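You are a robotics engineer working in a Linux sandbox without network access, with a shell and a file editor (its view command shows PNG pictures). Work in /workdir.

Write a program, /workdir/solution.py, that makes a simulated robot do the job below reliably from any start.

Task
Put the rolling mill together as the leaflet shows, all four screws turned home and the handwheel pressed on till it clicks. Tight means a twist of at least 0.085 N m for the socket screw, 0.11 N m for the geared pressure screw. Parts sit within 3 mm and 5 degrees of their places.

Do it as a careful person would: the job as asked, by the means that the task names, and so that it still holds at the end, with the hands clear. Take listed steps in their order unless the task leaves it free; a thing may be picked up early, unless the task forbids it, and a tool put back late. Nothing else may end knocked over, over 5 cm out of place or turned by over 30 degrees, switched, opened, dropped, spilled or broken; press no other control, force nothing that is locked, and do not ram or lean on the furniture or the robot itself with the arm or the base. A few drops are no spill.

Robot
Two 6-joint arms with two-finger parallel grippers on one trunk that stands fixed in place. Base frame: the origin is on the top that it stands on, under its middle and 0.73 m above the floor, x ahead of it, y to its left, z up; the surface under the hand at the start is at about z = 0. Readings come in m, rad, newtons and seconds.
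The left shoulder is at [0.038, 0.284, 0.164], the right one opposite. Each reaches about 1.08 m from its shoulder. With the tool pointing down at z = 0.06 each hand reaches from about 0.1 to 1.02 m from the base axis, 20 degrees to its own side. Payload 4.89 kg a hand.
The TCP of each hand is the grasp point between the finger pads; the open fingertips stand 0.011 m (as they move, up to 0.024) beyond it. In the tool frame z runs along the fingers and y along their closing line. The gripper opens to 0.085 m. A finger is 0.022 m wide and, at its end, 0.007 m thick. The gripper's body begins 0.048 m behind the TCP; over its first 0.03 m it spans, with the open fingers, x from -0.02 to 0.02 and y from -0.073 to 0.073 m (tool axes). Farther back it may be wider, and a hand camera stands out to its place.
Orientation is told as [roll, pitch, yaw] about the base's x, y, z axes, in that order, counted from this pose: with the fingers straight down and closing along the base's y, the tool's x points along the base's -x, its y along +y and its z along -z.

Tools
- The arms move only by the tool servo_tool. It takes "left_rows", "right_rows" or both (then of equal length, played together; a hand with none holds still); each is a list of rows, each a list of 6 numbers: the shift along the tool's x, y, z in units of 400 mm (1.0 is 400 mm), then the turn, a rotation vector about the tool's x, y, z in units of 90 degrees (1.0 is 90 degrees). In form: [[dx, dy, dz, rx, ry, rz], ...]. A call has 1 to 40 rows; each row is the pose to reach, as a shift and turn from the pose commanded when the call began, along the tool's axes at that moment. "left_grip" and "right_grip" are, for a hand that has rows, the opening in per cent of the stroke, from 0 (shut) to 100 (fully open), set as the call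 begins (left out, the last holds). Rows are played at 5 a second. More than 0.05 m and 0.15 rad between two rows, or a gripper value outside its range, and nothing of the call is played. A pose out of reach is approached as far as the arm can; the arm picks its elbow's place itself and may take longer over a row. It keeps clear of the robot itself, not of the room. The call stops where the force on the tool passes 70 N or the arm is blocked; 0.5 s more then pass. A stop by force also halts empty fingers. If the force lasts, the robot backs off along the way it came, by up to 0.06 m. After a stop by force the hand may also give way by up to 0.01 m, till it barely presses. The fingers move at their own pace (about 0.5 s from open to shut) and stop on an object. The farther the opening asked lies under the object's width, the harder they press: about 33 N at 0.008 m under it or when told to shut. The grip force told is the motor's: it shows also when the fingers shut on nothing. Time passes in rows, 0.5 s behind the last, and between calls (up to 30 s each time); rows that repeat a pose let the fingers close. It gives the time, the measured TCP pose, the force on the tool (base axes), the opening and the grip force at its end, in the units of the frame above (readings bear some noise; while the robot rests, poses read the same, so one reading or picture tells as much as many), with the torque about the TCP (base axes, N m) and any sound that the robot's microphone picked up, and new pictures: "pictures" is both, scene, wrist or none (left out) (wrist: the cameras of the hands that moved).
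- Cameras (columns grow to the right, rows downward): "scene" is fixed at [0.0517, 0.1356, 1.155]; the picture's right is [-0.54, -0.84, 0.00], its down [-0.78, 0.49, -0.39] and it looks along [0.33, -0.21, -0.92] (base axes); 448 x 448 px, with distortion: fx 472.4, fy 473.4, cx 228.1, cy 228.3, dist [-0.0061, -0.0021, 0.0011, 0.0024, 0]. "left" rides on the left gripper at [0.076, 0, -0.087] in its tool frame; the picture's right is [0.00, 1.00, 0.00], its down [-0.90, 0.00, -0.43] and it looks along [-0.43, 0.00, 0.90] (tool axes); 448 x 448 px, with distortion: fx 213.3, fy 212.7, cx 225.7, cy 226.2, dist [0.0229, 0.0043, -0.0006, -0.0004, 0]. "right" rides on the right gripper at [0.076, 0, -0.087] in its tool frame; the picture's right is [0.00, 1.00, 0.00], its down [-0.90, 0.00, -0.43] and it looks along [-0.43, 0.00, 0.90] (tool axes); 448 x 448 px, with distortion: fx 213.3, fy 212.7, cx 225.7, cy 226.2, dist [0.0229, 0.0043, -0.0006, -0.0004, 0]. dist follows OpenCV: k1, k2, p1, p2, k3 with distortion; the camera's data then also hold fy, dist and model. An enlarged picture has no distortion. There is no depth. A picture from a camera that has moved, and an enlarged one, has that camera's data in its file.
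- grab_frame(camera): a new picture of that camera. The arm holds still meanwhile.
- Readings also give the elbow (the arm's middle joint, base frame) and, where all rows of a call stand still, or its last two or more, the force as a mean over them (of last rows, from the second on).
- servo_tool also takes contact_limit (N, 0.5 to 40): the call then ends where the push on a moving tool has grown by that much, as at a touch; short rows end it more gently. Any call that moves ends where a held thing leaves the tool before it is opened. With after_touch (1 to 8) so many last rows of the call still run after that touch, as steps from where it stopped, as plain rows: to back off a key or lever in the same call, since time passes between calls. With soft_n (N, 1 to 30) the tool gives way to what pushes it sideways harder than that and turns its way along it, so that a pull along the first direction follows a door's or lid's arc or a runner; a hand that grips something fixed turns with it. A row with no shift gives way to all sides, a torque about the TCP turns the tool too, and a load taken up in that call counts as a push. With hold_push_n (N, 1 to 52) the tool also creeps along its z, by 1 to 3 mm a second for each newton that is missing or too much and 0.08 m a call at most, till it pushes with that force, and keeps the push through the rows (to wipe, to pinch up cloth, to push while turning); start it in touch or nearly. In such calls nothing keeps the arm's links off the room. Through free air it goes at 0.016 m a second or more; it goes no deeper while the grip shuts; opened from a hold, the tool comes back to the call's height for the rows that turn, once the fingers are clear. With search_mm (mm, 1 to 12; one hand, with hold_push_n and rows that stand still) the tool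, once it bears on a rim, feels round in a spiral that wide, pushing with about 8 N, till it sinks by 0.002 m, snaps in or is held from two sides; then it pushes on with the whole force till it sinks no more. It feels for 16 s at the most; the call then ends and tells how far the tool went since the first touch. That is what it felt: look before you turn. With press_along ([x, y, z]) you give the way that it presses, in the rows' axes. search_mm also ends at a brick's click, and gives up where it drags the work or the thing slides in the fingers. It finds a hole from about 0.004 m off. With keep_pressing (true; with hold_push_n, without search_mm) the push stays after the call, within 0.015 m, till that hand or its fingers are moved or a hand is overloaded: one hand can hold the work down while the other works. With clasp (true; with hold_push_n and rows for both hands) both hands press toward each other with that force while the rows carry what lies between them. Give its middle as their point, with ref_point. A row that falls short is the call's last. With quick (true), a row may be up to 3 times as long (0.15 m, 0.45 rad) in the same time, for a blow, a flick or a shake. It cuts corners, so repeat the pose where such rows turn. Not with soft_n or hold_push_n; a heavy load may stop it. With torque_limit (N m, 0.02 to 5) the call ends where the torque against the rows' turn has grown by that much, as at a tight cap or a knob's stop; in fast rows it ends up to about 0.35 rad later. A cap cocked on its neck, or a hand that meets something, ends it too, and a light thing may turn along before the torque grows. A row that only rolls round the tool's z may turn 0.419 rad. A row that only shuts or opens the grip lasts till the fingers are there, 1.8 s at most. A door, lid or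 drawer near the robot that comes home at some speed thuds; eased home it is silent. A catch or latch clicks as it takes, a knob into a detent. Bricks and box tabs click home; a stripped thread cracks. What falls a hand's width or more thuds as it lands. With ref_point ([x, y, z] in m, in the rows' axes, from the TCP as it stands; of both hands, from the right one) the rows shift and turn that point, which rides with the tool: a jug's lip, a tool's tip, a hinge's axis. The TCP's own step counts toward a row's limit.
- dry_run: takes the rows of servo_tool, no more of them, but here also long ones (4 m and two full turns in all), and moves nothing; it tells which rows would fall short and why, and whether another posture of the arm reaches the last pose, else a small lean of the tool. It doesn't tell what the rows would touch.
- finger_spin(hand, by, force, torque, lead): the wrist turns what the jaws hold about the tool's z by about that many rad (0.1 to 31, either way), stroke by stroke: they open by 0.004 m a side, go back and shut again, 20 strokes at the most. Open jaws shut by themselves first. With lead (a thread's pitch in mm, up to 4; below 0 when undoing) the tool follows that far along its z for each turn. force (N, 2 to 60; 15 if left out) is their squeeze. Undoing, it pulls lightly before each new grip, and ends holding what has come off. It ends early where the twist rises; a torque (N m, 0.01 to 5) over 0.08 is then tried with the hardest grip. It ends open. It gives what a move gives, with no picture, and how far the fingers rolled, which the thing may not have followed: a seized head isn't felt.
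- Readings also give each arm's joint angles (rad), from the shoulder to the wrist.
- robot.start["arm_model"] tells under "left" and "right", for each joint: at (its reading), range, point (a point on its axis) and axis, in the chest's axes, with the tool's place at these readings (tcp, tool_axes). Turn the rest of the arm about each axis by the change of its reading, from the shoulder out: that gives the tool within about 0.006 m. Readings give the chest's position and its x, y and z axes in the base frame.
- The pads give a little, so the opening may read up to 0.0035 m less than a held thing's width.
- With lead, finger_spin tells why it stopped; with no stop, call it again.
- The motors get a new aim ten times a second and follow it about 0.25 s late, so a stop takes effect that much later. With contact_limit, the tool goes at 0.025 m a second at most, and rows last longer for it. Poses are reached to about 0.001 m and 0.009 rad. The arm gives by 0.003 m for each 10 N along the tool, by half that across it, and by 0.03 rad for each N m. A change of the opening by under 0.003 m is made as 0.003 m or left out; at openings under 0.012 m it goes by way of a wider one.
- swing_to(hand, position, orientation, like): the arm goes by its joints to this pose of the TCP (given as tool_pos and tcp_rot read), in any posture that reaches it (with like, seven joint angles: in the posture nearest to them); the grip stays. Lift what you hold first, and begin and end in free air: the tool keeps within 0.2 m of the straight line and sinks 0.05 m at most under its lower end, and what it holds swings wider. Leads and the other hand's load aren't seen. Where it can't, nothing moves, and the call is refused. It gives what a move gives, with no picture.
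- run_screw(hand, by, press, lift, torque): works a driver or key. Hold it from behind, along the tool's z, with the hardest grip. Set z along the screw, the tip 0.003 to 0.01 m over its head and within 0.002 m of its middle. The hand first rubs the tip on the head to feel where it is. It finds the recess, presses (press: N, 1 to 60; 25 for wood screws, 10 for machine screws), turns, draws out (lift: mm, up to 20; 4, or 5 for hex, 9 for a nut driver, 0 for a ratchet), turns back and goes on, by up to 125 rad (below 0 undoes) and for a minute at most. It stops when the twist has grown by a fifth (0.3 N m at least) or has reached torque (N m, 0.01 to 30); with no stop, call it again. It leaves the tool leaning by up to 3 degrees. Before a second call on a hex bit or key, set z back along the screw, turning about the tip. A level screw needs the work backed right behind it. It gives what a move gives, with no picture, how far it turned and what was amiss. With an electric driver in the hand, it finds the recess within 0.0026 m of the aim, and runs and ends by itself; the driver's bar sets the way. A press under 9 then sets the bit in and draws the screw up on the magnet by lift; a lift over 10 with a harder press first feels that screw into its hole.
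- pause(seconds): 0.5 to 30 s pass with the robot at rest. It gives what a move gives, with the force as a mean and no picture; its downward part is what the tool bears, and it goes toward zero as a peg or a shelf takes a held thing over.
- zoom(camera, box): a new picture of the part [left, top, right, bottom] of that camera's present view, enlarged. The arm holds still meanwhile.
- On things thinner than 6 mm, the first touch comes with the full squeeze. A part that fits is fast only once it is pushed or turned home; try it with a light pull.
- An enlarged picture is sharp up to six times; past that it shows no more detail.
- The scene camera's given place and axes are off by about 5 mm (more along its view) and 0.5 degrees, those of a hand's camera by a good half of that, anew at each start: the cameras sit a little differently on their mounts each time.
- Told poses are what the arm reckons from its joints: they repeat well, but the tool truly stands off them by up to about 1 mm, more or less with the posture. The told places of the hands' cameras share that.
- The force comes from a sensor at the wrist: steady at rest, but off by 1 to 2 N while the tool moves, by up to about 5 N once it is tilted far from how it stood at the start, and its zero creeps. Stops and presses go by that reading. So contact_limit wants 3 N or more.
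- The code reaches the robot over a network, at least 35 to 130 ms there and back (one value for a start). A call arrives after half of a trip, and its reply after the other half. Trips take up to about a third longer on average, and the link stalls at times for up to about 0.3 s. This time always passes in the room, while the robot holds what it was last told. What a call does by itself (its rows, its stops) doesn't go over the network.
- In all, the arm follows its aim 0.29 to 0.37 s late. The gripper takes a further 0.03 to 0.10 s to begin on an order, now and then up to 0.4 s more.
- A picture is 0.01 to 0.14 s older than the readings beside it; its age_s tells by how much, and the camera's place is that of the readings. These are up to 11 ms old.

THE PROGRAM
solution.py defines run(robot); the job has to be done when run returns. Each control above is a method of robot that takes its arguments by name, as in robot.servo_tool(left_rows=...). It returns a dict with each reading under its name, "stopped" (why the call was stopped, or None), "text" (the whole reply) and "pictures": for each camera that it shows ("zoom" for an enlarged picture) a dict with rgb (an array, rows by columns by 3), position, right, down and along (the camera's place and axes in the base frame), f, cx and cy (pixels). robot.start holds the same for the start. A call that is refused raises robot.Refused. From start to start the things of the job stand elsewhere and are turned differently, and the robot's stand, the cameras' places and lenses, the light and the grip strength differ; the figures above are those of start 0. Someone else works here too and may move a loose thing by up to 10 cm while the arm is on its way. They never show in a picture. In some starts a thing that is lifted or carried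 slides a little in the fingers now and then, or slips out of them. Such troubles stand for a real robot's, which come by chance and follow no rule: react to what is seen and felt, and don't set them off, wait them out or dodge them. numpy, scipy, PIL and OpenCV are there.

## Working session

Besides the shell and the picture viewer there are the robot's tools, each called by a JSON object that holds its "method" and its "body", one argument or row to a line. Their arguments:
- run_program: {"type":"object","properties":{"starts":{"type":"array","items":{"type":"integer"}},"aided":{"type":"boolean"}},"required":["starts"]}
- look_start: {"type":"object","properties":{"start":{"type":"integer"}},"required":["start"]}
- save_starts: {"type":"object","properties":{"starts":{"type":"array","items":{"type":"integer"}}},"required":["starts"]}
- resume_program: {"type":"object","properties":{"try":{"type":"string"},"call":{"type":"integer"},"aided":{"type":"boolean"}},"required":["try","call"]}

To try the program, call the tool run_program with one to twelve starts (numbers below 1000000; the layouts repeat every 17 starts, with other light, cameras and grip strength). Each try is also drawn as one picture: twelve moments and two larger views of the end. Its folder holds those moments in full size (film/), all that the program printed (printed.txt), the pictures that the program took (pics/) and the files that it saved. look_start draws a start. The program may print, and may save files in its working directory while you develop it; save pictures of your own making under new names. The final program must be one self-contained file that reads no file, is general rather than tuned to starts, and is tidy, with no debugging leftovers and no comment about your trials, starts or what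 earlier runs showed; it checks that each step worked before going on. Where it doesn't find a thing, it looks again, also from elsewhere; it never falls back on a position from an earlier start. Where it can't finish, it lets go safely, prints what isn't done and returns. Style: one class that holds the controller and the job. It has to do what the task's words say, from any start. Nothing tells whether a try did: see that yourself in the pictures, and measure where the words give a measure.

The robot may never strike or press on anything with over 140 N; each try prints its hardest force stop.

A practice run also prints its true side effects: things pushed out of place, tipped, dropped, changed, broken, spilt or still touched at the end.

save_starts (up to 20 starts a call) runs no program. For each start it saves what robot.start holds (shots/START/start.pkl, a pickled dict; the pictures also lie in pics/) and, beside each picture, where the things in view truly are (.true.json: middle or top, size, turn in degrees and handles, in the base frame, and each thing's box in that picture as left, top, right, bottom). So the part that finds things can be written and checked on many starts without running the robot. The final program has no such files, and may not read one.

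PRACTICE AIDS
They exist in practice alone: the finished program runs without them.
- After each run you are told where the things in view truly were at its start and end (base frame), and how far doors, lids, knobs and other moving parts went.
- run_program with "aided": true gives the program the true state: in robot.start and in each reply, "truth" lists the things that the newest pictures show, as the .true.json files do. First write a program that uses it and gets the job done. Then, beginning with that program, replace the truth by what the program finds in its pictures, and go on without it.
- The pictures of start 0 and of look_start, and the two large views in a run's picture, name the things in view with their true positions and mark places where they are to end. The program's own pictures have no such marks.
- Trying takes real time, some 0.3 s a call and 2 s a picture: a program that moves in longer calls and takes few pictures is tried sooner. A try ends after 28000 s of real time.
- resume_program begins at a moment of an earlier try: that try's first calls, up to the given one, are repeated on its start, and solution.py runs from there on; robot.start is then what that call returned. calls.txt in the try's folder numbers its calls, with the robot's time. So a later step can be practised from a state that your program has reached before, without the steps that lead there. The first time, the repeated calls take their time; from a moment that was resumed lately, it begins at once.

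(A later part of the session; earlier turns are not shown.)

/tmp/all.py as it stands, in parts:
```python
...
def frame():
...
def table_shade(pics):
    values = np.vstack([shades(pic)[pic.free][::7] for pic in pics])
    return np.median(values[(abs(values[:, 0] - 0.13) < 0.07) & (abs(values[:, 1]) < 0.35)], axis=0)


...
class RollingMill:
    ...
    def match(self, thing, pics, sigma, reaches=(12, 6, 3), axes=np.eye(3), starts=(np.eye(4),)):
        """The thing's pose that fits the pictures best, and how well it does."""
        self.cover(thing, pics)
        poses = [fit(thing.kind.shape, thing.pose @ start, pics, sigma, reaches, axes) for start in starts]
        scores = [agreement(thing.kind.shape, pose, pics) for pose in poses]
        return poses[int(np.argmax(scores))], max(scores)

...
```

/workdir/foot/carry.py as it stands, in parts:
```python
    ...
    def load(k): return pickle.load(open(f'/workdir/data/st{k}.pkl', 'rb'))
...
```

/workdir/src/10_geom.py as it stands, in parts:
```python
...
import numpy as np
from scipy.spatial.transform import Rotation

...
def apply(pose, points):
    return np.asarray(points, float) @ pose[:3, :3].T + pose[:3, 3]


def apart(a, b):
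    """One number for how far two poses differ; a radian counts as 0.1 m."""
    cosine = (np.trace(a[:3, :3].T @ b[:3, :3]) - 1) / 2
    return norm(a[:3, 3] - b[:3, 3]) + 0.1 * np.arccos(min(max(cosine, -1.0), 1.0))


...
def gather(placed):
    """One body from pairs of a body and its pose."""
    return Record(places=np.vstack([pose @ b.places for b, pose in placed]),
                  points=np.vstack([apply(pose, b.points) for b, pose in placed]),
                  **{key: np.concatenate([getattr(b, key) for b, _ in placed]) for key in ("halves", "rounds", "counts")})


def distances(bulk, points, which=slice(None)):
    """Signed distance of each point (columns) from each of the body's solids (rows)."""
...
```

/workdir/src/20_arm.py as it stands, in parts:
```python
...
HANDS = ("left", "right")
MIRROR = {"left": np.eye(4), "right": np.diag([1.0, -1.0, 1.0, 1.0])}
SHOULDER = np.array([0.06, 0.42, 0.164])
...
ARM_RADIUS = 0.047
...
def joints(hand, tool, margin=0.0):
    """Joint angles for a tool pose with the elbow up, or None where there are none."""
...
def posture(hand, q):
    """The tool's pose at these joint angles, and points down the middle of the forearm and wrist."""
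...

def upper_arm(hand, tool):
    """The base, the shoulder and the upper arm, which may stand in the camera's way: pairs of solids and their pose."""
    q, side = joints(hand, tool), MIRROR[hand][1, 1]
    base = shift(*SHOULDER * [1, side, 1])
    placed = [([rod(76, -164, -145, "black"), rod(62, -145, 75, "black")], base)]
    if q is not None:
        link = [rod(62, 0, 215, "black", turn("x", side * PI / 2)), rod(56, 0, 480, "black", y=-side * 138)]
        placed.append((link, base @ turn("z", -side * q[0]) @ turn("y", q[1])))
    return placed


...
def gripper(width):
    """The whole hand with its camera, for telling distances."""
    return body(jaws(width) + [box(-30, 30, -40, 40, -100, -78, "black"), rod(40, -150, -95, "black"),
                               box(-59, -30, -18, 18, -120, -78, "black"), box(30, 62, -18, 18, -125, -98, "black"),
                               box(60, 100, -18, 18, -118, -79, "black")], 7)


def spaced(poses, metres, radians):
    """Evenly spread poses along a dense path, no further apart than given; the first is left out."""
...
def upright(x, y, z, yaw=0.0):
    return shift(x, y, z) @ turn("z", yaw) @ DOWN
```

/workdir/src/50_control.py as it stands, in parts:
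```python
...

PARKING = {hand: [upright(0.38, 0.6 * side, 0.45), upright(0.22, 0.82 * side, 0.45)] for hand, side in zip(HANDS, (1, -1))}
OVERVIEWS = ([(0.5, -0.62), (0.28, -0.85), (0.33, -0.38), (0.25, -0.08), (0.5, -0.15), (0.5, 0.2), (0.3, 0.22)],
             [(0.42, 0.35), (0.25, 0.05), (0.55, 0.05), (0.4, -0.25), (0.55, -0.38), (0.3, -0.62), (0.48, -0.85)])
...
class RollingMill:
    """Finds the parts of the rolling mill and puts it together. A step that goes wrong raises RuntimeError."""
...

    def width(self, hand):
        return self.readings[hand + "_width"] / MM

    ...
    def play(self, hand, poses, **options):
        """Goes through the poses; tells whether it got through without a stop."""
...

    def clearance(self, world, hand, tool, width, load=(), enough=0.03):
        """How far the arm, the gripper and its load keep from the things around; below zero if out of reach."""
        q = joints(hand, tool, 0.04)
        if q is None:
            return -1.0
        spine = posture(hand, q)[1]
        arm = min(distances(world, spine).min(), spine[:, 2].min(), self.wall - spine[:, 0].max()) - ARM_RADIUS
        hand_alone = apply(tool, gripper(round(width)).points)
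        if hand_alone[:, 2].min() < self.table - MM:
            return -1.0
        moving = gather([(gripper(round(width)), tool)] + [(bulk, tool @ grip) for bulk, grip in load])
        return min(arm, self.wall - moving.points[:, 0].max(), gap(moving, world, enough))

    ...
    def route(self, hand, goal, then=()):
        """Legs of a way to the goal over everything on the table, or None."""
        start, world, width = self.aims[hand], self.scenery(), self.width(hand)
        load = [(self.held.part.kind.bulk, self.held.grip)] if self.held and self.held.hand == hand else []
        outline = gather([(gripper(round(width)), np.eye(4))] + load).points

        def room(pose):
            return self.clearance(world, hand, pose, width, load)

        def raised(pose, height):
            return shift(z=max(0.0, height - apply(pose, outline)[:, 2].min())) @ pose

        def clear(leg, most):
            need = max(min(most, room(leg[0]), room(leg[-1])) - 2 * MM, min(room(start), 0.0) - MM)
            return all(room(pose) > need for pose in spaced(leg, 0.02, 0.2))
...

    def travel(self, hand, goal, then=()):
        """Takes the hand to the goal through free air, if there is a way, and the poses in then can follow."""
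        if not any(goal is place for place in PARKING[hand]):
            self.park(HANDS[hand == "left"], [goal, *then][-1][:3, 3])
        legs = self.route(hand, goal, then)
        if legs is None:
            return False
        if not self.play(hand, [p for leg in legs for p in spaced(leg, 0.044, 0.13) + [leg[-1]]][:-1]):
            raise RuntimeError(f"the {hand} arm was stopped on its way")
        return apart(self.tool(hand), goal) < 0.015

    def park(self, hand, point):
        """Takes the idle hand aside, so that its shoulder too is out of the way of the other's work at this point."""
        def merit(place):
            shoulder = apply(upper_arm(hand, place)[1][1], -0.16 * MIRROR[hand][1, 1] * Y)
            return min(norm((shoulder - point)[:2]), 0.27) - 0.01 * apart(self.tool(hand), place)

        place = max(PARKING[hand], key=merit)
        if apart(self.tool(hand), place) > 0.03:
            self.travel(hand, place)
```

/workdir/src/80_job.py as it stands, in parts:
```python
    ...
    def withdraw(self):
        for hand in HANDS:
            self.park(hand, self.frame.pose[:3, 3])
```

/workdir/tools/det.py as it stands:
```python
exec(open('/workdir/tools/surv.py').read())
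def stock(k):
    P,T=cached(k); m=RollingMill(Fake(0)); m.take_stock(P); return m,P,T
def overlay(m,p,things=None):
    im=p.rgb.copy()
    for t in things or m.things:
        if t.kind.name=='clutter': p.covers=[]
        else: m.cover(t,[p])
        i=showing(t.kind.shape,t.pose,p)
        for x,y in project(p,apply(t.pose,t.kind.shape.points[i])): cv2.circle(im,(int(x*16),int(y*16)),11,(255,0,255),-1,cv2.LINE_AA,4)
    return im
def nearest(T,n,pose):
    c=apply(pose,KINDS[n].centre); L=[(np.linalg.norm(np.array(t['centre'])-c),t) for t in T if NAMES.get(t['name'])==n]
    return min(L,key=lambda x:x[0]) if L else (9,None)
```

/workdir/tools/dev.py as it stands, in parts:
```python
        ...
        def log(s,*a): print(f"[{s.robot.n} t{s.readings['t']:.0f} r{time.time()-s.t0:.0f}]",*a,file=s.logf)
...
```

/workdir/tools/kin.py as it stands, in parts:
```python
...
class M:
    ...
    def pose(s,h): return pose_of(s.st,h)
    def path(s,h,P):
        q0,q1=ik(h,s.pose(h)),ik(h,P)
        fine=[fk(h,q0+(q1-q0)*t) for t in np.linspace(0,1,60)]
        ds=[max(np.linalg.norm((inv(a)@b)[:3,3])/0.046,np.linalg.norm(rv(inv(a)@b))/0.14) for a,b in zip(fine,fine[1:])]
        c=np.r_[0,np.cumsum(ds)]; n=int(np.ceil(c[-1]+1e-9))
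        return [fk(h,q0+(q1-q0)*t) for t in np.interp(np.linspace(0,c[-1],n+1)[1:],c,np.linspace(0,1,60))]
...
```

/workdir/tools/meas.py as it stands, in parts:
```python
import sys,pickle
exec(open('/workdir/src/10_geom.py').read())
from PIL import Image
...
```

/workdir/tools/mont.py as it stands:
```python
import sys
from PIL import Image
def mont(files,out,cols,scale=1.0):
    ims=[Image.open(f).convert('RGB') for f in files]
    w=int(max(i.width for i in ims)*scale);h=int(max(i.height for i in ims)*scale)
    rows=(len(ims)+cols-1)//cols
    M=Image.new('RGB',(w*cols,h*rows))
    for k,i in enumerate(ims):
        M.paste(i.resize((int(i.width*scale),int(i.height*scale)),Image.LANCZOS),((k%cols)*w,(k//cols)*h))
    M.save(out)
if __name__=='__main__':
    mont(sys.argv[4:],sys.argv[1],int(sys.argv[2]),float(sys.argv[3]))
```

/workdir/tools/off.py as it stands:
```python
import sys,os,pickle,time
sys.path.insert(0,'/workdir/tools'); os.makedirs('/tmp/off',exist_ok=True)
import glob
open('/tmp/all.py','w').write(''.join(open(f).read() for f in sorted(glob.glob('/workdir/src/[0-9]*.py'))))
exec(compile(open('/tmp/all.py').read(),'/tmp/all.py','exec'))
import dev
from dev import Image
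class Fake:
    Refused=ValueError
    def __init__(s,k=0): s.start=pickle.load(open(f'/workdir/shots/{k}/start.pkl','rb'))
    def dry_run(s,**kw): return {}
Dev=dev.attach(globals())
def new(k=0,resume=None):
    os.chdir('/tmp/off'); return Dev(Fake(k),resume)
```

{"method": "run_program", "body": {
  "starts": [18,19,20,21,23,24,26,28],
  "aided": true
}}

```text
start 18: the program ran to its end; ended at 192 s after 148 calls; force stops 0; side effects: none; picture: runs/028_start18/film.png
truly, at the start (base frame, m): bronze bearing middle [0.481, -0.404, 0.009], turned -176.0 degrees; bronze bearing middle [0.467, -0.323, 0.009], turned 108.0 degrees; white nylon saddle middle [0.452, -0.197, 0.019], turned 108.0 degrees; white nylon saddle middle [0.695, -0.239, 0.019], turned -116.0 degrees; black pressure block middle [0.273, -0.42, 0.009], turned -162.0 degrees; black pressure block middle [0.162, -0.53, 0.009], turned -102.0 degrees; long roller middle [0.198, -0.24, 0.031], turned 154.0 degrees; short roller middle [0.268, -0.262, 0.031], turned 154.0 degrees; red gear guard middle [0.468, -0.547, 0.059], turned -170.0 degrees; blue bridge middle [0.303, -0.654, 0.034], turned -117.0 degrees; geared tee handle middle [0.416, -0.877, 0.025], turned -180.0 degrees; socket screw middle [0.458, -0.609, 0.008], turned 44.0 degrees; socket screw middle [0.198, -0.85, 0.004], turned -103.0 degrees; geared pressure screw middle [0.165, -0.641, 0.021], turned -103.0 degrees; geared pressure screw middle [0.24, -0.537, 0.021], turned 149.0 degrees; black handwheel middle [0.481, -0.68, 0.053], turned 0.0 degrees
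truly, at the end (base frame, m): bronze bearing middle [0.48, -0.404, 0.009], turned -176.0 degrees; bronze bearing middle [0.467, -0.322, 0.009], turned 108.0 degrees; white nylon saddle middle [0.452, -0.196, 0.019], turned 108.0 degrees; white nylon saddle middle [0.695, -0.239, 0.019], turned -116.0 degrees; black pressure block middle [0.273, -0.42, 0.009], turned -162.0 degrees; long roller middle [0.198, -0.24, 0.031], turned 154.0 degrees; short roller middle [0.268, -0.262, 0.031], turned 154.0 degrees; red gear guard middle [0.468, -0.546, 0.059], turned -170.0 degrees; blue bridge middle [0.303, -0.654, 0.034], turned -117.0 degrees; geared tee handle middle [0.416, -0.877, 0.025], turned -180.0 degrees; geared pressure screw middle [0.165, -0.641, 0.021], turned -103.0 degrees; geared pressure screw middle [0.24, -0.537, 0.021], turned 149.0 degrees; black handwheel middle [0.481, -0.68, 0.053], turned 0.0 degrees; rolling mill leaflet middle [0.642, -0.5, 0.133], turned -90.0 degrees; roller rest middle [0.23, -0.255, 0.016], turned -116.0 degrees; mill parts board middle [0.39, -0.735, 0.023], turned -90.0 degrees
sad sad gua gua bea bea bea bea

start 19: the program ran to its end; ended at 241 s after 184 calls; force stops 0; side effects: none; picture: runs/028_start19/film.png
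truly, at the start (base frame, m): bronze bearing middle [0.35, 0.136, 0.009], turned 71.0 degrees; bronze bearing middle [0.52, 0.185, 0.009], turned -20.0 degrees; white nylon saddle middle [0.649, 0.26, 0.019], turned -137.0 degrees; white nylon saddle middle [0.507, -0.083, 0.019], turned -18.0 degrees; black pressure block middle [0.419, 0.144, 0.009], turned -98.0 degrees; black pressure block middle [0.511, 0.053, 0.009], turned -84.0 degrees; long roller middle [0.193, 0.145, 0.031], turned -172.0 degrees; short roller middle [0.262, 0.166, 0.031], turned -172.0 degrees; red gear guard middle [0.393, 0.24, 0.059], turned -74.0 degrees; blue bridge middle [0.154, -0.246, 0.023], turned -118.0 degrees; geared tee handle middle [0.308, -0.433, 0.027], turned -171.0 degrees; socket screw middle [0.36, -0.286, 0.01], turned -45.0 degrees; socket screw middle [0.189, -0.112, 0.004], turned 171.0 degrees; geared pressure screw middle [0.269, -0.096, 0.021], turned 11.0 degrees; geared pressure screw middle [0.439, 0.039, 0.021], turned 103.0 degrees; black handwheel middle [0.435, -0.27, 0.053], turned -4.0 degrees
truly, at the end (base frame, m): bronze bearing middle [0.35, 0.136, 0.009], turned 71.0 degrees; white nylon saddle middle [0.649, 0.26, 0.019], turned -137.0 degrees; white nylon saddle middle [0.507, -0.083, 0.019], turned -19.0 degrees; black pressure block middle [0.419, 0.144, 0.009], turned -98.0 degrees; black pressure block middle [0.511, 0.053, 0.009], turned -84.0 degrees; long roller middle [0.193, 0.145, 0.031], turned -172.0 degrees; short roller middle [0.262, 0.166, 0.031], turned -172.0 degrees; red gear guard middle [0.392, 0.242, 0.059], turned -74.0 degrees; blue bridge middle [0.154, -0.246, 0.023], turned -118.0 degrees; geared tee handle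 middle [0.308, -0.433, 0.027], turned -171.0 degrees; socket screw middle [0.36, -0.286, 0.01], turned -45.0 degrees; socket screw middle [0.189, -0.112, 0.004], turned 171.0 degrees; geared pressure screw middle [0.269, -0.096, 0.021], turned 11.0 degrees; geared pressure screw middle [0.439, 0.039, 0.021], turned 103.0 degrees; black handwheel middle [0.435, -0.27, 0.053], turned -4.0 degrees; roller rest middle [0.228, 0.151, 0.016], turned -82.0 degrees
sad sad gua gua bea bea bea bea blo blo

start 20: the program ran to its end; ended at 156 s after 112 calls; force stops 0; side effects: none; picture: runs/028_start20/film.png
truly, at the start (base frame, m): bronze bearing middle [0.406, 0.19, 0.009], turned 77.0 degrees; bronze bearing middle [0.675, 0.253, 0.009], turned 77.0 degrees; white nylon saddle middle [0.626, 0.195, 0.019], turned -97.0 degrees; white nylon saddle middle [0.467, 0.158, 0.019], turned 60.0 degrees; black pressure block middle [0.501, -0.088, 0.009], turned 0.0 degrees; black pressure block middle [0.317, 0.111, 0.009], turned 166.0 degrees; long roller middle [0.145, 0.075, 0.031], turned 156.0 degrees; short roller middle [0.215, 0.056, 0.031], turned 156.0 degrees; red gear guard middle [0.326, 0.217, 0.059], turned -8.0 degrees; blue bridge middle [0.233, -0.194, 0.02], turned 57.0 degrees; geared tee handle middle [0.318, -0.402, 0.027], turned -132.0 degrees; socket screw middle [0.126, -0.23, 0.004], turned -119.0 degrees; geared pressure screw middle [0.399, -0.469, 0.021], turned -5.0 degrees; geared pressure screw middle [0.445, -0.334, 0.027], turned 41.0 degrees; black handwheel middle [0.481, -0.28, 0.053], turned 0.0 degrees; yellow hex key middle [0.477, -0.425, 0.064], turned -90.0 degrees
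truly, at the end (base frame, m): bronze bearing middle [0.406, 0.19, 0.009], turned 77.0 degrees; bronze bearing middle [0.675, 0.253, 0.009], turned 77.0 degrees; white nylon saddle middle [0.626, 0.195, 0.019], turned -97.0 degrees; white nylon saddle middle [0.467, 0.158, 0.019], turned 60.0 degrees; black pressure block middle [0.501, -0.088, 0.009], turned 0.0 degrees; black pressure block middle [0.317, 0.111, 0.009], turned 166.0 degrees; long roller middle [0.145, 0.075, 0.031], turned 156.0 degrees; short roller middle [0.215, 0.056, 0.031], turned 156.0 degrees; red gear guard middle [0.325, 0.217, 0.059], turned -8.0 degrees; blue bridge middle [0.233, -0.194, 0.02], turned 57.0 degrees; geared tee handle middle [0.318, -0.402, 0.027], turned -132.0 degrees; socket screw middle [0.139, -0.279, 0.004], turned 88.0 degrees; socket screw middle [0.126, -0.23, 0.004], turned -119.0 degrees; geared pressure screw middle [0.399, -0.469, 0.021], turned -5.0 degrees; geared pressure screw middle [0.445, -0.334, 0.027], turned 41.0 degrees; black handwheel middle [0.481, -0.28, 0.053], turned 0.0 degrees
sad sad gua gua blo blo

start 21: the program ran to its end; ended at 155 s after 116 calls; force stops 0; side effects: none; picture: runs/028_start21/film.png
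truly, at the start (base frame, m): bronze bearing middle [0.466, 0.149, 0.009], turned -58.0 degrees; bronze bearing middle [0.571, -0.056, 0.009], turned -153.0 degrees; white nylon saddle middle [0.073, -0.062, 0.019], turned -111.0 degrees; white nylon saddle middle [0.489, 0.027, 0.019], turned -42.0 degrees; black pressure block middle [0.644, -0.042, 0.009], turned 2.0 degrees; black pressure block middle [0.579, 0.023, 0.009], turned -91.0 degrees; long roller middle [0.306, -0.037, 0.031], turned -174.0 degrees; short roller middle [0.377, -0.019, 0.031], turned -174.0 degrees; red gear guard middle [0.487, -0.178, 0.059], turned 101.0 degrees; blue bridge middle [0.224, -0.237, 0.02], turned -17.0 degrees; geared tee handle middle [0.114, -0.542, 0.021], turned 180.0 degrees; socket screw middle [0.514, -0.408, 0.01], turned -73.0 degrees; socket screw middle [0.486, -0.402, 0.007], turned 67.0 degrees; geared pressure screw middle [0.235, -0.382, 0.021], turned -101.0 degrees; geared pressure screw middle [0.459, -0.556, 0.027], turned 108.0 degrees; black handwheel middle [0.481, -0.48, 0.053], turned 0.0 degrees
truly, at the end (base frame, m): bronze bearing middle [0.465, 0.149, 0.009], turned -58.0 degrees; bronze bearing middle [0.571, -0.056, 0.009], turned -153.0 degrees; white nylon saddle middle [0.073, -0.062, 0.019], turned -111.0 degrees; white nylon saddle middle [0.489, 0.028, 0.019], turned -42.0 degrees; black pressure block middle [0.644, -0.042, 0.009], turned 2.0 degrees; black pressure block middle [0.579, 0.023, 0.009], turned -91.0 degrees; long roller middle [0.306, -0.037, 0.031], turned -174.0 degrees; short roller middle [0.377, -0.019, 0.031], turned -174.0 degrees; red gear guard middle [0.487, -0.179, 0.059], turned 101.0 degrees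; blue bridge middle [0.224, -0.237, 0.02], turned -17.0 degrees; geared tee handle middle [0.114, -0.542, 0.021], turned 180.0 degrees; socket screw middle [0.514, -0.408, 0.01], turned -73.0 degrees; socket screw middle [0.486, -0.402, 0.007], turned 67.0 degrees; geared pressure screw middle [0.235, -0.382, 0.021], turned -101.0 degrees; geared pressure screw middle [0.459, -0.556, 0.027], turned 108.0 degrees; black handwheel middle [0.481, -0.48, 0.053], turned 0.0 degrees
sad sad gua gua bea bea

start 23: the program ran to its end; ended at 158 s after 115 calls; force stops 0; side effects: none; picture: runs/028_start23/film.png
truly, at the start (base frame, m): bronze bearing middle [0.39, -0.127, 0.009], turned -31.0 degrees; bronze bearing middle [0.544, -0.046, 0.009], turned -16.0 degrees; white nylon saddle middle [0.623, -0.13, 0.019], turned -134.0 degrees; white nylon saddle middle [0.509, -0.265, 0.019], turned 17.0 degrees; black pressure block middle [0.241, -0.436, 0.009], turned -138.0 degrees; long roller middle [0.223, -0.146, 0.031], turned 174.0 degrees; short roller middle [0.295, -0.143, 0.031], turned 174.0 degrees; red gear guard middle [0.451, -0.196, 0.059], turned -129.0 degrees; blue bridge middle [0.18, -0.622, 0.02], turned -154.0 degrees; geared tee handle middle [0.332, -0.756, 0.027], turned -126.0 degrees; socket screw middle [0.187, -0.394, 0.004], turned 153.0 degrees; socket screw middle [0.282, -0.634, 0.01], turned -112.0 degrees; geared pressure screw middle [0.195, -0.742, 0.021], turned -75.0 degrees; geared pressure screw middle [0.475, -0.507, 0.027], turned -64.0 degrees; black handwheel middle [0.481, -0.58, 0.053], turned 0.0 degrees; yellow hex key middle [0.479, -0.726, 0.064], turned -90.0 degrees
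truly, at the end (base frame, m): bronze bearing middle [0.39, -0.127, 0.009], turned -31.0 degrees; bronze bearing middle [0.545, -0.047, 0.009], turned -16.0 degrees; white nylon saddle middle [0.623, -0.13, 0.019], turned -134.0 degrees; white nylon saddle middle [0.51, -0.265, 0.019], turned 17.0 degrees; black pressure block middle [0.241, -0.436, 0.009], turned -138.0 degrees; black pressure block middle [0.207, -0.297, 0.009], turned 5.0 degrees; long roller middle [0.223, -0.146, 0.031], turned 174.0 degrees; short roller middle [0.295, -0.143, 0.031], turned 174.0 degrees; red gear guard middle [0.452, -0.195, 0.059], turned -129.0 degrees; blue bridge middle [0.18, -0.622, 0.02], turned -154.0 degrees; geared tee handle middle [0.332, -0.756, 0.027], turned -126.0 degrees; socket screw middle [0.187, -0.394, 0.004], turned 153.0 degrees; socket screw middle [0.282, -0.634, 0.01], turned -112.0 degrees; geared pressure screw middle [0.195, -0.742, 0.021], turned -75.0 degrees; geared pressure screw middle [0.475, -0.507, 0.027], turned -64.0 degrees; black handwheel middle [0.481, -0.58, 0.053], turned 0.0 degrees
sad sad gua gua:-1,-0,-4,t0 bea bea

start 24: the program ran to its end; ended at 171 s after 122 calls; force stops 0; side effects: none; picture: runs/028_start24/film.png
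truly, at the start (base frame, m): bronze bearing middle [0.461, 0.126, 0.009], turned 15.0 degrees; bronze bearing middle [0.547, 0.246, 0.009], turned -6.0 degrees; white nylon saddle middle [0.431, 0.351, 0.019], turned -98.0 degrees; white nylon saddle middle [0.627, 0.116, 0.019], turned -63.0 degrees; black pressure block middle [0.098, 0.064, 0.009], turned -161.0 degrees; long roller middle [0.305, 0.147, 0.031], turned -168.0 degrees; short roller middle [0.374, 0.173, 0.031], turned -168.0 degrees; red gear guard middle [0.615, 0.253, 0.059], turned 61.0 degrees; blue bridge middle [0.474, -0.149, 0.029], turned 169.0 degrees; geared tee handle middle [0.392, -0.458, 0.027], turned 127.0 degrees; socket screw middle [0.181, -0.378, 0.004], turned -128.0 degrees; socket screw middle [0.473, -0.317, 0.01], turned -38.0 degrees; geared pressure screw middle [0.346, -0.282, 0.027], turned 143.0 degrees; black handwheel middle [0.481, -0.28, 0.053], turned 0.0 degrees; yellow hex key middle [0.479, -0.426, 0.064], turned -90.0 degrees; rolling mill leaflet middle [0.649, -0.167, 0.133], turned -91.0 degrees
truly, at the end (base frame, m): bronze bearing middle [0.462, 0.125, 0.009], turned 15.0 degrees; bronze bearing middle [0.547, 0.246, 0.009], turned -6.0 degrees; white nylon saddle middle [0.43, 0.352, 0.019], turned -98.0 degrees; white nylon saddle middle [0.627, 0.116, 0.019], turned -63.0 degrees; black pressure block middle [0.098, 0.064, 0.009], turned -161.0 degrees; black pressure block middle [0.213, -0.105, 0.009], turned 101.0 degrees; long roller middle [0.305, 0.147, 0.031], turned -168.0 degrees; short roller middle [0.374, 0.173, 0.031], turned -168.0 degrees; red gear guard middle [0.615, 0.253, 0.059], turned 61.0 degrees; blue bridge middle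 [0.474, -0.149, 0.029], turned 169.0 degrees; geared tee handle middle [0.392, -0.458, 0.027], turned 127.0 degrees; socket screw middle [0.181, -0.378, 0.004], turned -128.0 degrees; geared pressure screw middle [0.08, -0.164, 0.021], turned -122.0 degrees; geared pressure screw middle [0.346, -0.282, 0.027], turned 143.0 degrees; black handwheel middle [0.481, -0.28, 0.053], turned 0.0 degrees; roller rest middle [0.34, 0.155, 0.016], turned -78.0 degrees
sad sad ? bea bea blo blo

start 26: the program ran to its end; ended at 216 s after 153 calls; force stops 0; side effects: none; picture: runs/028_start26/film.png
truly, at the start (base frame, m): bronze bearing middle [0.503, 0.216, 0.009], turned 0.0 degrees; bronze bearing middle [0.198, 0.268, 0.009], turned -17.0 degrees; white nylon saddle middle [0.5, 0.128, 0.019], turned 0.0 degrees; white nylon saddle middle [0.566, 0.173, 0.019], turned 16.0 degrees; black pressure block middle [0.435, 0.114, 0.009], turned -132.0 degrees; black pressure block middle [0.486, 0.044, 0.009], turned 117.0 degrees; long roller middle [0.276, 0.147, 0.031], turned 178.0 degrees; short roller middle [0.348, 0.156, 0.031], turned 178.0 degrees; red gear guard middle [0.677, 0.189, 0.059], turned 124.0 degrees; blue bridge middle [0.267, -0.058, 0.026], turned 126.0 degrees; geared tee handle middle [0.475, -0.149, 0.021], turned 29.0 degrees; socket screw middle [0.433, -0.443, 0.01], turned -169.0 degrees; socket screw middle [0.427, -0.319, 0.01], turned 54.0 degrees; geared pressure screw middle [0.165, -0.249, 0.021], turned 114.0 degrees; geared pressure screw middle [0.361, -0.442, 0.027], turned -155.0 degrees; black handwheel middle [0.481, -0.28, 0.053], turned 0.0 degrees
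truly, at the end (base frame, m): bronze bearing middle [0.579, 0.224, 0.009], turned -1.0 degrees; bronze bearing middle [0.198, 0.268, 0.009], turned -17.0 degrees; white nylon saddle middle [0.499, 0.126, 0.019], turned 0.0 degrees; white nylon saddle middle [0.566, 0.173, 0.019], turned 16.0 degrees; black pressure block middle [0.434, 0.113, 0.009], turned -132.0 degrees; black pressure block middle [0.484, 0.045, 0.009], turned 117.0 degrees; long roller middle [0.276, 0.147, 0.031], turned 178.0 degrees; short roller middle [0.348, 0.156, 0.031], turned 178.0 degrees; red gear guard middle [0.677, 0.189, 0.059], turned 124.0 degrees; blue bridge middle [0.267, -0.058, 0.026], turned 126.0 degrees; geared tee handle middle [0.475, -0.149, 0.021], turned 29.0 degrees; socket screw middle [0.433, -0.443, 0.01], turned -169.0 degrees; socket screw middle [0.427, -0.319, 0.01], turned 54.0 degrees; geared pressure screw middle [0.361, -0.442, 0.027], turned -155.0 degrees; black handwheel middle [0.481, -0.28, 0.053], turned 0.0 degrees; roller rest middle [0.311, 0.147, 0.016], turned -92.0 degrees
sad sad ? bea:DROP(100,1)t0miss bea blo blo blo blo

start 28: the program ran to its end; ended at 189 s after 143 calls; force stops 0; side effects: none; picture: runs/028_start28/film.png
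truly, at the start (base frame, m): bronze bearing middle [0.583, 0.199, 0.009], turned 162.0 degrees; bronze bearing middle [0.462, 0.108, 0.009], turned 167.0 degrees; white nylon saddle middle [0.394, 0.026, 0.019], turned 48.0 degrees; white nylon saddle middle [0.434, 0.19, 0.019], turned 42.0 degrees; black pressure block middle [0.221, -0.108, 0.009], turned 29.0 degrees; black pressure block middle [0.482, 0.275, 0.009], turned 105.0 degrees; long roller middle [0.17, 0.112, 0.031], turned 147.0 degrees; short roller middle [0.237, 0.082, 0.031], turned 147.0 degrees; red gear guard middle [0.652, 0.149, 0.059], turned -11.0 degrees; blue bridge middle [0.254, -0.384, 0.029], turned -148.0 degrees; geared tee handle middle [0.315, -0.53, 0.025], turned 175.0 degrees; socket screw middle [0.293, -0.048, 0.004], turned 158.0 degrees; socket screw middle [0.446, -0.229, 0.004], turned 15.0 degrees; geared pressure screw middle [0.183, -0.193, 0.021], turned 99.0 degrees; geared pressure screw middle [0.489, -0.172, 0.021], turned -104.0 degrees; black handwheel middle [0.481, -0.33, 0.053], turned 0.0 degrees
truly, at the end (base frame, m): bronze bearing middle [0.583, 0.199, 0.009], turned 162.0 degrees; bronze bearing middle [0.462, 0.108, 0.009], turned 167.0 degrees; white nylon saddle middle [0.445, 0.0, 0.019], turned 48.0 degrees; white nylon saddle middle [0.433, 0.19, 0.019], turned 42.0 degrees; black pressure block middle [0.221, -0.108, 0.009], turned 29.0 degrees; black pressure block middle [0.483, 0.275, 0.009], turned 105.0 degrees; long roller middle [0.17, 0.112, 0.031], turned 147.0 degrees; short roller middle [0.237, 0.082, 0.031], turned 147.0 degrees; red gear guard middle [0.652, 0.149, 0.059], turned -11.0 degrees; blue bridge middle [0.254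, -0.384, 0.029], turned -148.0 degrees; geared tee handle middle [0.315, -0.53, 0.025], turned 175.0 degrees; socket screw middle [0.293, -0.048, 0.004], turned 158.0 degrees; socket screw middle [0.446, -0.229, 0.004], turned 15.0 degrees; geared pressure screw middle [0.183, -0.193, 0.021], turned 99.0 degrees; geared pressure screw middle [0.489, -0.172, 0.021], turned -104.0 degrees; black handwheel middle [0.481, -0.33, 0.053], turned 0.0 degrees
sad:DROP(100,0)t0miss sad sad sad bea bea blo blo
```

```bash
cd /workdir
cat tools/plantest.py tools/why.py tools/plan2.sh; python tools/mont.py /tmp/m.jpg 3 1 shots/{3,13,15}/pics/000_scene.png
```

```text
exec(open('/workdir/tools/det.py').read())
def scene(k):
    L,wall,bare,outline=pickle.load(open(f'/tmp/st{k}.pkl','rb')); T=pickle.load(open(f'/tmp/sv{k}.pkl','rb'))[1]
    m=RollingMill(Fake(k)); m.wall,m.bare,m.outline=wall,bare,outline
    for n,p,st in L:
        if isinstance(n,tuple): m.add(clutter(*n),p,st); continue
        if n in NEEDED and nearest(T,n,p)[0]>0.02: continue
        m.add(KINDS[n],p,st)
    for t in T:
        n=NAMES.get(t['name'])
        if n in NEEDED and all(norm(middle(o)-t['centre'])>0.02 for o in m.named(n)):
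            m.add(KINDS[n],shift(*t['centre'])@turn('z',np.radians(t['yaw']+90))@shift(*-KINDS[n].centre),'loose')
    m.frame=m.named('frame')[0]
    for h in HANDS: m.aims[h]=PARKING[h][0]
    m.cameras['right'].frame=m.frame.pose
    return m,T
if __name__=='__main__':
  for k in map(int,sys.argv[1:]):
    m,T=scene(k); out=[]; t0=time.time()
    for name,seat in LEAFLET_ORDER:
        plans=[(m.plan(p,seat),p) for p in m.named(name,'loose')]
        c,part=min(plans,key=lambda p:p[0].cost if p[0] else 99); tag=''
        if c is None:
            c=m.detour(part,seat); tag='*'
        out.append(name[:3]+tag+(f'{c.hand[0]}{c.cost:.1f}' if c else f' NONE{(middle(part)*1000).round().astype(int).tolist()}'))
        if c: m.cameras[c.hand].frame=m.frame.pose
        part.state,part.seat='mounted',seat; m.set_frame(m.frame.pose)
    print(k,'%.0fs'%(time.time()-t0),' '.join(out),flush=True)
__name__='x'; exec(open('/workdir/tools/plantest.py').read())
import collections
def limit(m,part,hand,tool,w):
    q=joints(hand,tool,0.04)
    if q is None: return -1,'ik'
    sp=posture(hand,q)[1]; mv=gather([(gripper(round(w)),tool)]); R=[(m.wall-sp[:,0].max()-ARM_RADIUS,'arm-wall'),(sp[:,2].min()-ARM_RADIUS,'arm-table'),(m.wall-mv.points[:,0].max(),'wall'),(mv.points[:,2].min()+.001,'table')]
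    for n,b in [('trunk',TRUNK)]+[(t.kind.name,gather([(t.kind.bulk,t.pose)])) for t in m.things if t is not part]:
        R+=[(distances(b,sp).min()-ARM_RADIUS,'arm-'+n),(gap(mv,b,0.01),n)]
    return min(R)
for a in sys.argv[1:]:
    k,n,x,y=a.split(':'); m,T=scene(int(k)); part=min((t for t in m.things if t.kind.name.startswith(n)),key=lambda t:norm(middle(t)[:2]*1000-[float(x),float(y)]))
    for name,seat in LEAFLET_ORDER:
        if name==part.kind.name: 
            o=[t for t in m.named(name,'loose') if t is not part]
            if o: o[0].state,o[0].seat='mounted',seat
            break
        p=m.named(name,'loose')[0]; p.state,p.seat='mounted',seat
    m.set_frame(m.frame.pose); R=[]; pose=levelled(part.kind,part.pose)
    for h in HANDS:
        for g in part.kind.grasps:
            for s in part.kind.symmetries:
                tool=pose@s@g.pose
                if tool[2,2]<-0.3 and joints(h,tool,0.1) is not None and apply(tool, gripper(g.width).points)[:, 2].min() > 0.9 * MM:
                    if len(R)>1500: break
                    r=min(limit(m,part,h,tool@shift(z=-d),g.width+7) for d in (0,0.04,0.1)); R.append((round(r[0]*1000,1),r[1],h[0],tool[:3,2].round(2).tolist(),g.width))
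    print(a,len(R),'yaw %.0f'%np.degrees(heading(part.pose)),collections.Counter(r[1] for r in R).most_common(4)); 
    for r in sorted(R,reverse=True)[:3]: print('   ',r)
export OMP_NUM_THREADS=1 OPENBLAS_NUM_THREADS=1 OPENCV_FOR_THREADS_NUM=1; A=(); B=(); i=0
for k in "$@"; do if ((i++%2)); then B+=($k); else A+=($k); fi; done
python /workdir/tools/plantest.py ${A[@]} > /tmp/o1 2>&1 & python /workdir/tools/plantest.py ${B[@]} > /tmp/o2 2>&1; wait; cat /tmp/o1 /tmp/o2 | sort -n -s
```

View /tmp/m.jpg

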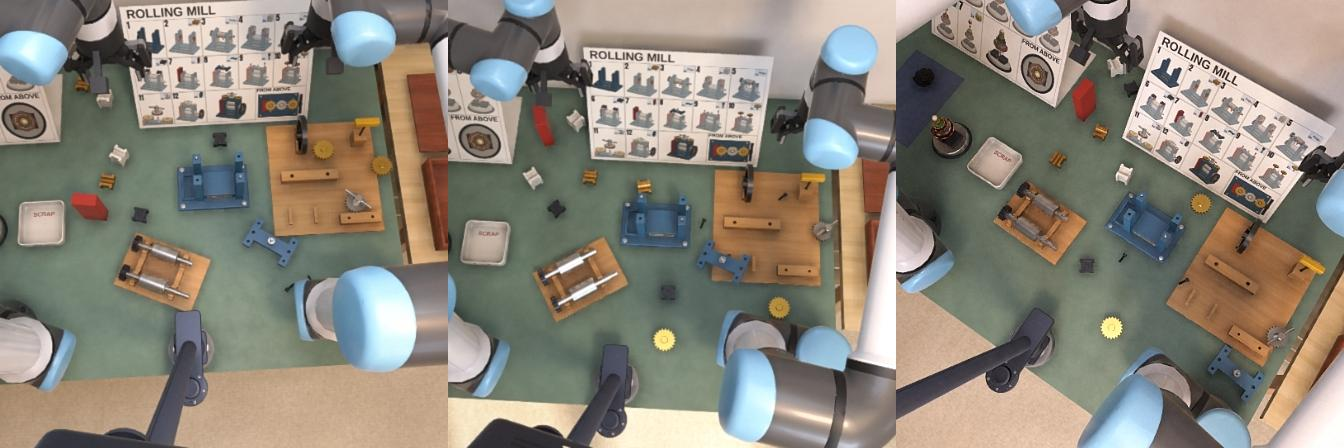

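```bash
cd /workdir && cp -r src /tmp/src_025 && python - <<'E'
import re
def sub(f,a,b):
    s=open(f).read(); assert s.count(a)==1,(f,a,s.count(a)); open(f,'w').write(s.replace(a,b))
sub('src/20_arm.py','''def upper_arm(hand, tool):''','''def limbs(hand, q):
    """Centres and radii of balls that fill the whole arm and its hand."""
    tool, spine = posture(hand, q)
    shoulder, inward = apply(MIRROR[hand], [SHOULDER, -0.138 * np.array([np.sin(q[0]), np.cos(q[0]), 0.0])])
    upper = np.vstack([np.linspace(shoulder, shoulder + 1.15 * inward, 4), np.linspace(shoulder, spine[0], 11) + inward,
                       np.linspace(spine[0] + 1.1 * inward, spine[0], 4)])
    palm = apply(tool, [(0, 0, -0.1), (0, 0.035, -0.05), (0, -0.035, -0.05), (0.06, 0, -0.1), (0, 0, -0.02)])
    return np.vstack([upper, spine, palm]), np.r_[np.full(len(upper), 0.06), np.full(len(spine) + len(palm), 0.045)]


def between(a, b):
    """The room between two sets of balls."""
    return (cdist(a[0], b[0]) - a[1][:, None] - b[1]).min()


def upper_arm(hand, tool):''')
sub('src/10_geom.py','from scipy.spatial.transform import Rotation','from scipy.spatial.distance import cdist\nfrom scipy.spatial.transform import Rotation')
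f='src/50_control.py'
sub(f,'''PARKING = {hand: [upright(0.38, 0.6 * side, 0.45), upright(0.22, 0.82 * side, 0.45)] for hand, side in zip(HANDS, (1, -1))}
''','''OTHER = dict(zip(HANDS, reversed(HANDS)))
PARKING = {hand: [upright(x, y * side, 0.45) for x, y in ((0.38, 0.6), (0.22, 0.8), (-0.05, 0.78))]
           for hand, side in zip(HANDS, (1, -1))}
PARKED = {hand: [limbs(hand, joints(hand, place)) for place in PARKING[hand]] for hand in HANDS}
''')
sub(f,'''    def clearance(self, world, hand, tool, width, load=(), enough=0.03):
        """How far the arm, the gripper and its load keep from the things around; below zero if out of reach."""
        q = joints(hand, tool, 0.04)
        if q is None:
            return -1.0
        spine = posture(hand, q)[1]
        arm = min(distances(world, spine).min(), spine[:, 2].min(), self.wall - spine[:, 0].max()) - ARM_RADIUS
''','''    def clearance(self, world, hand, tool, width, load=(), enough=0.03, other_arm=None):
        """How far the arm, the gripper and its load keep from the things around; below zero if out of reach."""
        q = joints(hand, tool, 0.04)
        if q is None:
            return -1.0
        balls = limbs(hand, q)
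        spine = balls[0][UPPER_BALLS:-PALM_BALLS]
        arm = min(distances(world, spine).min(), spine[:, 2].min(), self.wall - spine[:, 0].max()) - ARM_RADIUS
        arm = min(arm, max(between(balls, other) for other in other_arm or PARKED[OTHER[hand]]) - 0.025)
''')
sub(f,'spine = balls[0][UPPER_BALLS:-PALM_BALLS]','spine = balls.spine')
sub('src/20_arm.py','''    return np.vstack([upper, spine, palm]), np.r_[np.full(len(upper), 0.06), np.full(len(spine) + len(palm), 0.045)]''',
'''    return Record(spine=spine, centres=np.vstack([upper, spine, palm]),
                  radii=np.r_[np.full(len(upper), 0.06), np.full(len(spine) + len(palm), 0.045)])''')
sub('src/20_arm.py','(cdist(a[0], b[0]) - a[1][:, None] - b[1]).min()','(cdist(a.centres, b.centres) - a.radii[:, None] - b.radii).min()')
sub('src/20_arm.py','"""Centres and radii of balls that fill the whole arm and its hand."""','"""Balls that fill the whole arm and its hand."""')
sub(f,'''        def room(pose):
            return self.clearance(world, hand, pose, width, load)
''','''        def room(pose):
            return self.clearance(world, hand, pose, width, load, other_arm=[other_arm])
''')
sub(f,'''        outline = gather([(gripper(round(width)), np.eye(4))] + load).points
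''','''        outline = gather([(gripper(round(width)), np.eye(4))] + load).points
        other_arm = limbs(OTHER[hand], self.angles(OTHER[hand]))
''')
sub(f,'''    def width(self, hand):''','''    def angles(self, hand):
        return np.delete(self.readings[hand + "_joint angles"], 2)

    def width(self, hand):''')
s=open(f).read(); s=s[:s.index('    def travel(self')]+'''    def travel(self, hand, goal, then=()):
        """Takes the hand to the goal through free air, if there is a way, and the poses in then can follow."""
        if not any(goal is place for place in PARKING[hand]):
            self.make_way(hand, [goal, *then])
        for _ in range(3):
            legs = self.route(hand, goal, then)
            if legs is None:
                return False
            if self.play(hand, [p for leg in legs for p in spaced(leg, 0.044, 0.13) + [leg[-1]]][:-1]):
                return True
            if self.readings["stopped"]:
                raise RuntimeError(f"the {hand} arm was stopped on its way")
        return apart(self.tool(hand), goal) < 0.015

    def make_way(self, hand, poses):
        """Parks the other arm where it leaves this one room for the poses."""
        other = OTHER[hand]
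        needed = [limbs(hand, q) for q in [self.angles(hand)] + [joints(hand, pose) for pose in poses] if q is not None]
        merits = [min([between(balls, parked) for balls in needed] + [0.06]) - 0.01 * apart(self.tool(other), place)
                  for place, parked in zip(PARKING[other], PARKED[other])]
        place = PARKING[other][np.argmax(merits)]
        if apart(self.tool(other), place) > 0.03 and not self.travel(other, place):
            self.travel(hand, PARKING[hand][0])
            self.travel(other, place)
'''
open(f,'w').write(s)
sub('src/80_job.py','''            self.park(hand, self.frame.pose[:3, 3])''','''            self.travel(hand, min(PARKING[hand], key=lambda place: apart(self.tool(hand), place)))''')
E
cat > /tmp/t.py <<'E'
exec(open('/workdir/tools/off.py').read())
for k in (0,3,5):
    m=RollingMill(Fake(k))
    for h in HANDS: print(m.angles(h), joints(h,m.tool(h)))
print([joints('left',p) for p in PARKING['left']])
E
python /tmp/t.py; cat tools/det.py | head -40
```

```text
[ 0.16 -0.01  1.61  1.6   1.57  0.16] [ 0.16 -0.01  1.61  1.6   1.57  0.16]
[-0.16  0.23  1.41  1.64  1.57 -0.16] [-0.16  0.23  1.41  1.64  1.57 -0.16]
[0.41 0.02 1.48 1.5  1.57 0.41] [0.41 0.02 1.48 1.5  1.57 0.41]
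[ 0.03 -0.14  1.67  1.53  1.57  0.03] [ 0.03 -0.14  1.67  1.53  1.57  0.03]
[0.55 0.42 1.09 1.51 1.57 0.55] [0.54 0.42 1.09 1.51 1.57 0.54]
[-0.65 -0.33  1.85  1.52  1.57 -0.65] [-0.65 -0.33  1.85  1.52  1.57 -0.65]
[array([-0.89, -0.31,  1.56,  1.25,  1.57, -0.89]), array([-1.5 , -0.2 ,  1.48,  1.28,  1.57, -1.5 ]), array([-2.23, -0.29,  1.55,  1.26,  1.57, -2.23])]
exec(open('/workdir/tools/surv.py').read())
def stock(k):
    P,T=cached(k); m=RollingMill(Fake(0)); m.take_stock(P); return m,P,T
def overlay(m,p,things=None):
    im=p.rgb.copy()
    for t in things or m.things:
        if t.kind.name=='clutter': p.covers=[]
        else: m.cover(t,[p])
        i=showing(t.kind.shape,t.pose,p)
        for x,y in project(p,apply(t.pose,t.kind.shape.points[i])): cv2.circle(im,(int(x*16),int(y*16)),11,(255,0,255),-1,cv2.LINE_AA,4)
    return im
def nearest(T,n,pose):
    c=apply(pose,KINDS[n].centre); L=[(np.linalg.norm(np.array(t['centre'])-c),t) for t in T if NAMES.get(t['name'])==n]
    return min(L,key=lambda x:x[0]) if L else (9,None)
```

```bash
cd /workdir && cat > /tmp/t.py <<'E'
exec(open('/workdir/tools/off.py').read())
import json,re
for run in ('025_start25','025_start27','025_start17'):
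    P=[Record(**d) for d in pickle.load(open(sorted(glob.glob(f'/workdir/runs/{run}/pics_*.pkl'),key=os.path.getmtime)[0],'rb'))]
    print(run,[(p.hand[0],table_shade([p]).round(2).tolist()) for p in P])
    out=[]
    for l in open(f'/workdir/runs/{run}/log.txt'):
        g=re.match(r'\[(\d+) .*match (.*) [23] score',l)
        if g:
            f=f'/workdir/runs/{run}/pics/{int(g[1]):03d}_zoom.png'
            if not os.path.exists(f) or (out and out[-1][0]==g[1]): continue
            p=Record(rgb=np.array(Image.open(f))[...,:3],free=np.ones((448,448),bool))
            out.append((g[1],g[2][:3],table_shade([p]).round(2).tolist()))
    print(out)
E
python /tmp/t.py 2>&1 | grep -v Warn | cut -c1-1200; cat runs/025_start25/pics/377_zoom.json
```

```text
  return _methods._mean(a, axis=axis, dtype=dtype,
  ret = um.true_divide(
025_start25 [('r', [0.10000000149011612, 0.029999999329447746, 4.559999942779541]), ('r', [0.10999999940395355, 0.07999999821186066, 4.670000076293945]), ('r', [0.10999999940395355, 0.03999999910593033, 4.829999923706055]), ('r', [0.10000000149011612, 0.05999999865889549, 4.769999980926514]), ('r', [0.10999999940395355, 0.05000000074505806, 4.820000171661377]), ('l', [0.09000000357627869, 0.019999999552965164, 4.670000076293945]), ('l', [0.09000000357627869, 0.029999999329447746, 4.710000038146973])]
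[('86', 'bea', [0.09000000357627869, 0.009999999776482582, 4.670000076293945]), ('241', 'sho', [0.09000000357627869, 0.05000000074505806, 4.739999771118164]), ('433', 'soc', [0.10000000149011612, 0.03999999910593033, 4.929999828338623]), ('536', 'soc', [nan, nan, nan]), ('543', 'soc', [0.10999999940395355, 0.05000000074505806, 4.880000114440918])]
025_start27 [('r', [0.12999999523162842, 0.14000000059604645, 4.889999866485596]), ('r', [0.12999999523162842, 0.14000000059604645, 4.949999809265137]), ('r', [0.12999999523162842, 0.11999999731779099, 4.809999942779541]), ('r', [0.12999999523162842, 0.10999999940395355, 4.960000038146973]), ('r', [0.12999999523162842, 0.09000000357627869, 4.710000038146973]), ('l', [0.12999999523162842, 0.009999999776482582, 4.840000152587891]), ('l', [0.12999999523162842, 0.009999999776482582, 4.78000020980835])]
[('440', 'blo', [0.11999999731779099, 0.07999999821186066, 4.650000095367432]), ('476', 'blo', [0.12999999523162842, 0.03999999910593033, 4.800000190734863]), ('539', 'gua', [0.11999999731779099, -0.029999999329447746, 4.800000190734863])]
025_start17 [('r', [0.11999999731779099, 0.07999999821186066, 4.75]), ('r', [0.11999999731779099, 0.1599999964237213, 4.800000190734863]), ('r', [0.11999999731779099, 0.10000000149011612, 4.869999885559082]), ('r', [0.11999999731779099, 0.12999999523162842, 4.980000019073486]), ('r', [0.11999999731779099, 0.11999999731779099, 4.940000057220459]), ('l', [0.11999999731779099, 0.029999999329447746, 4.829999923706055]), ('l', [0.10999999940395355, 0.029999999329447746, 4.820000171661377])]
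[]cat: runs/025_start25/pics/377_zoom.json: No such file or directory
```

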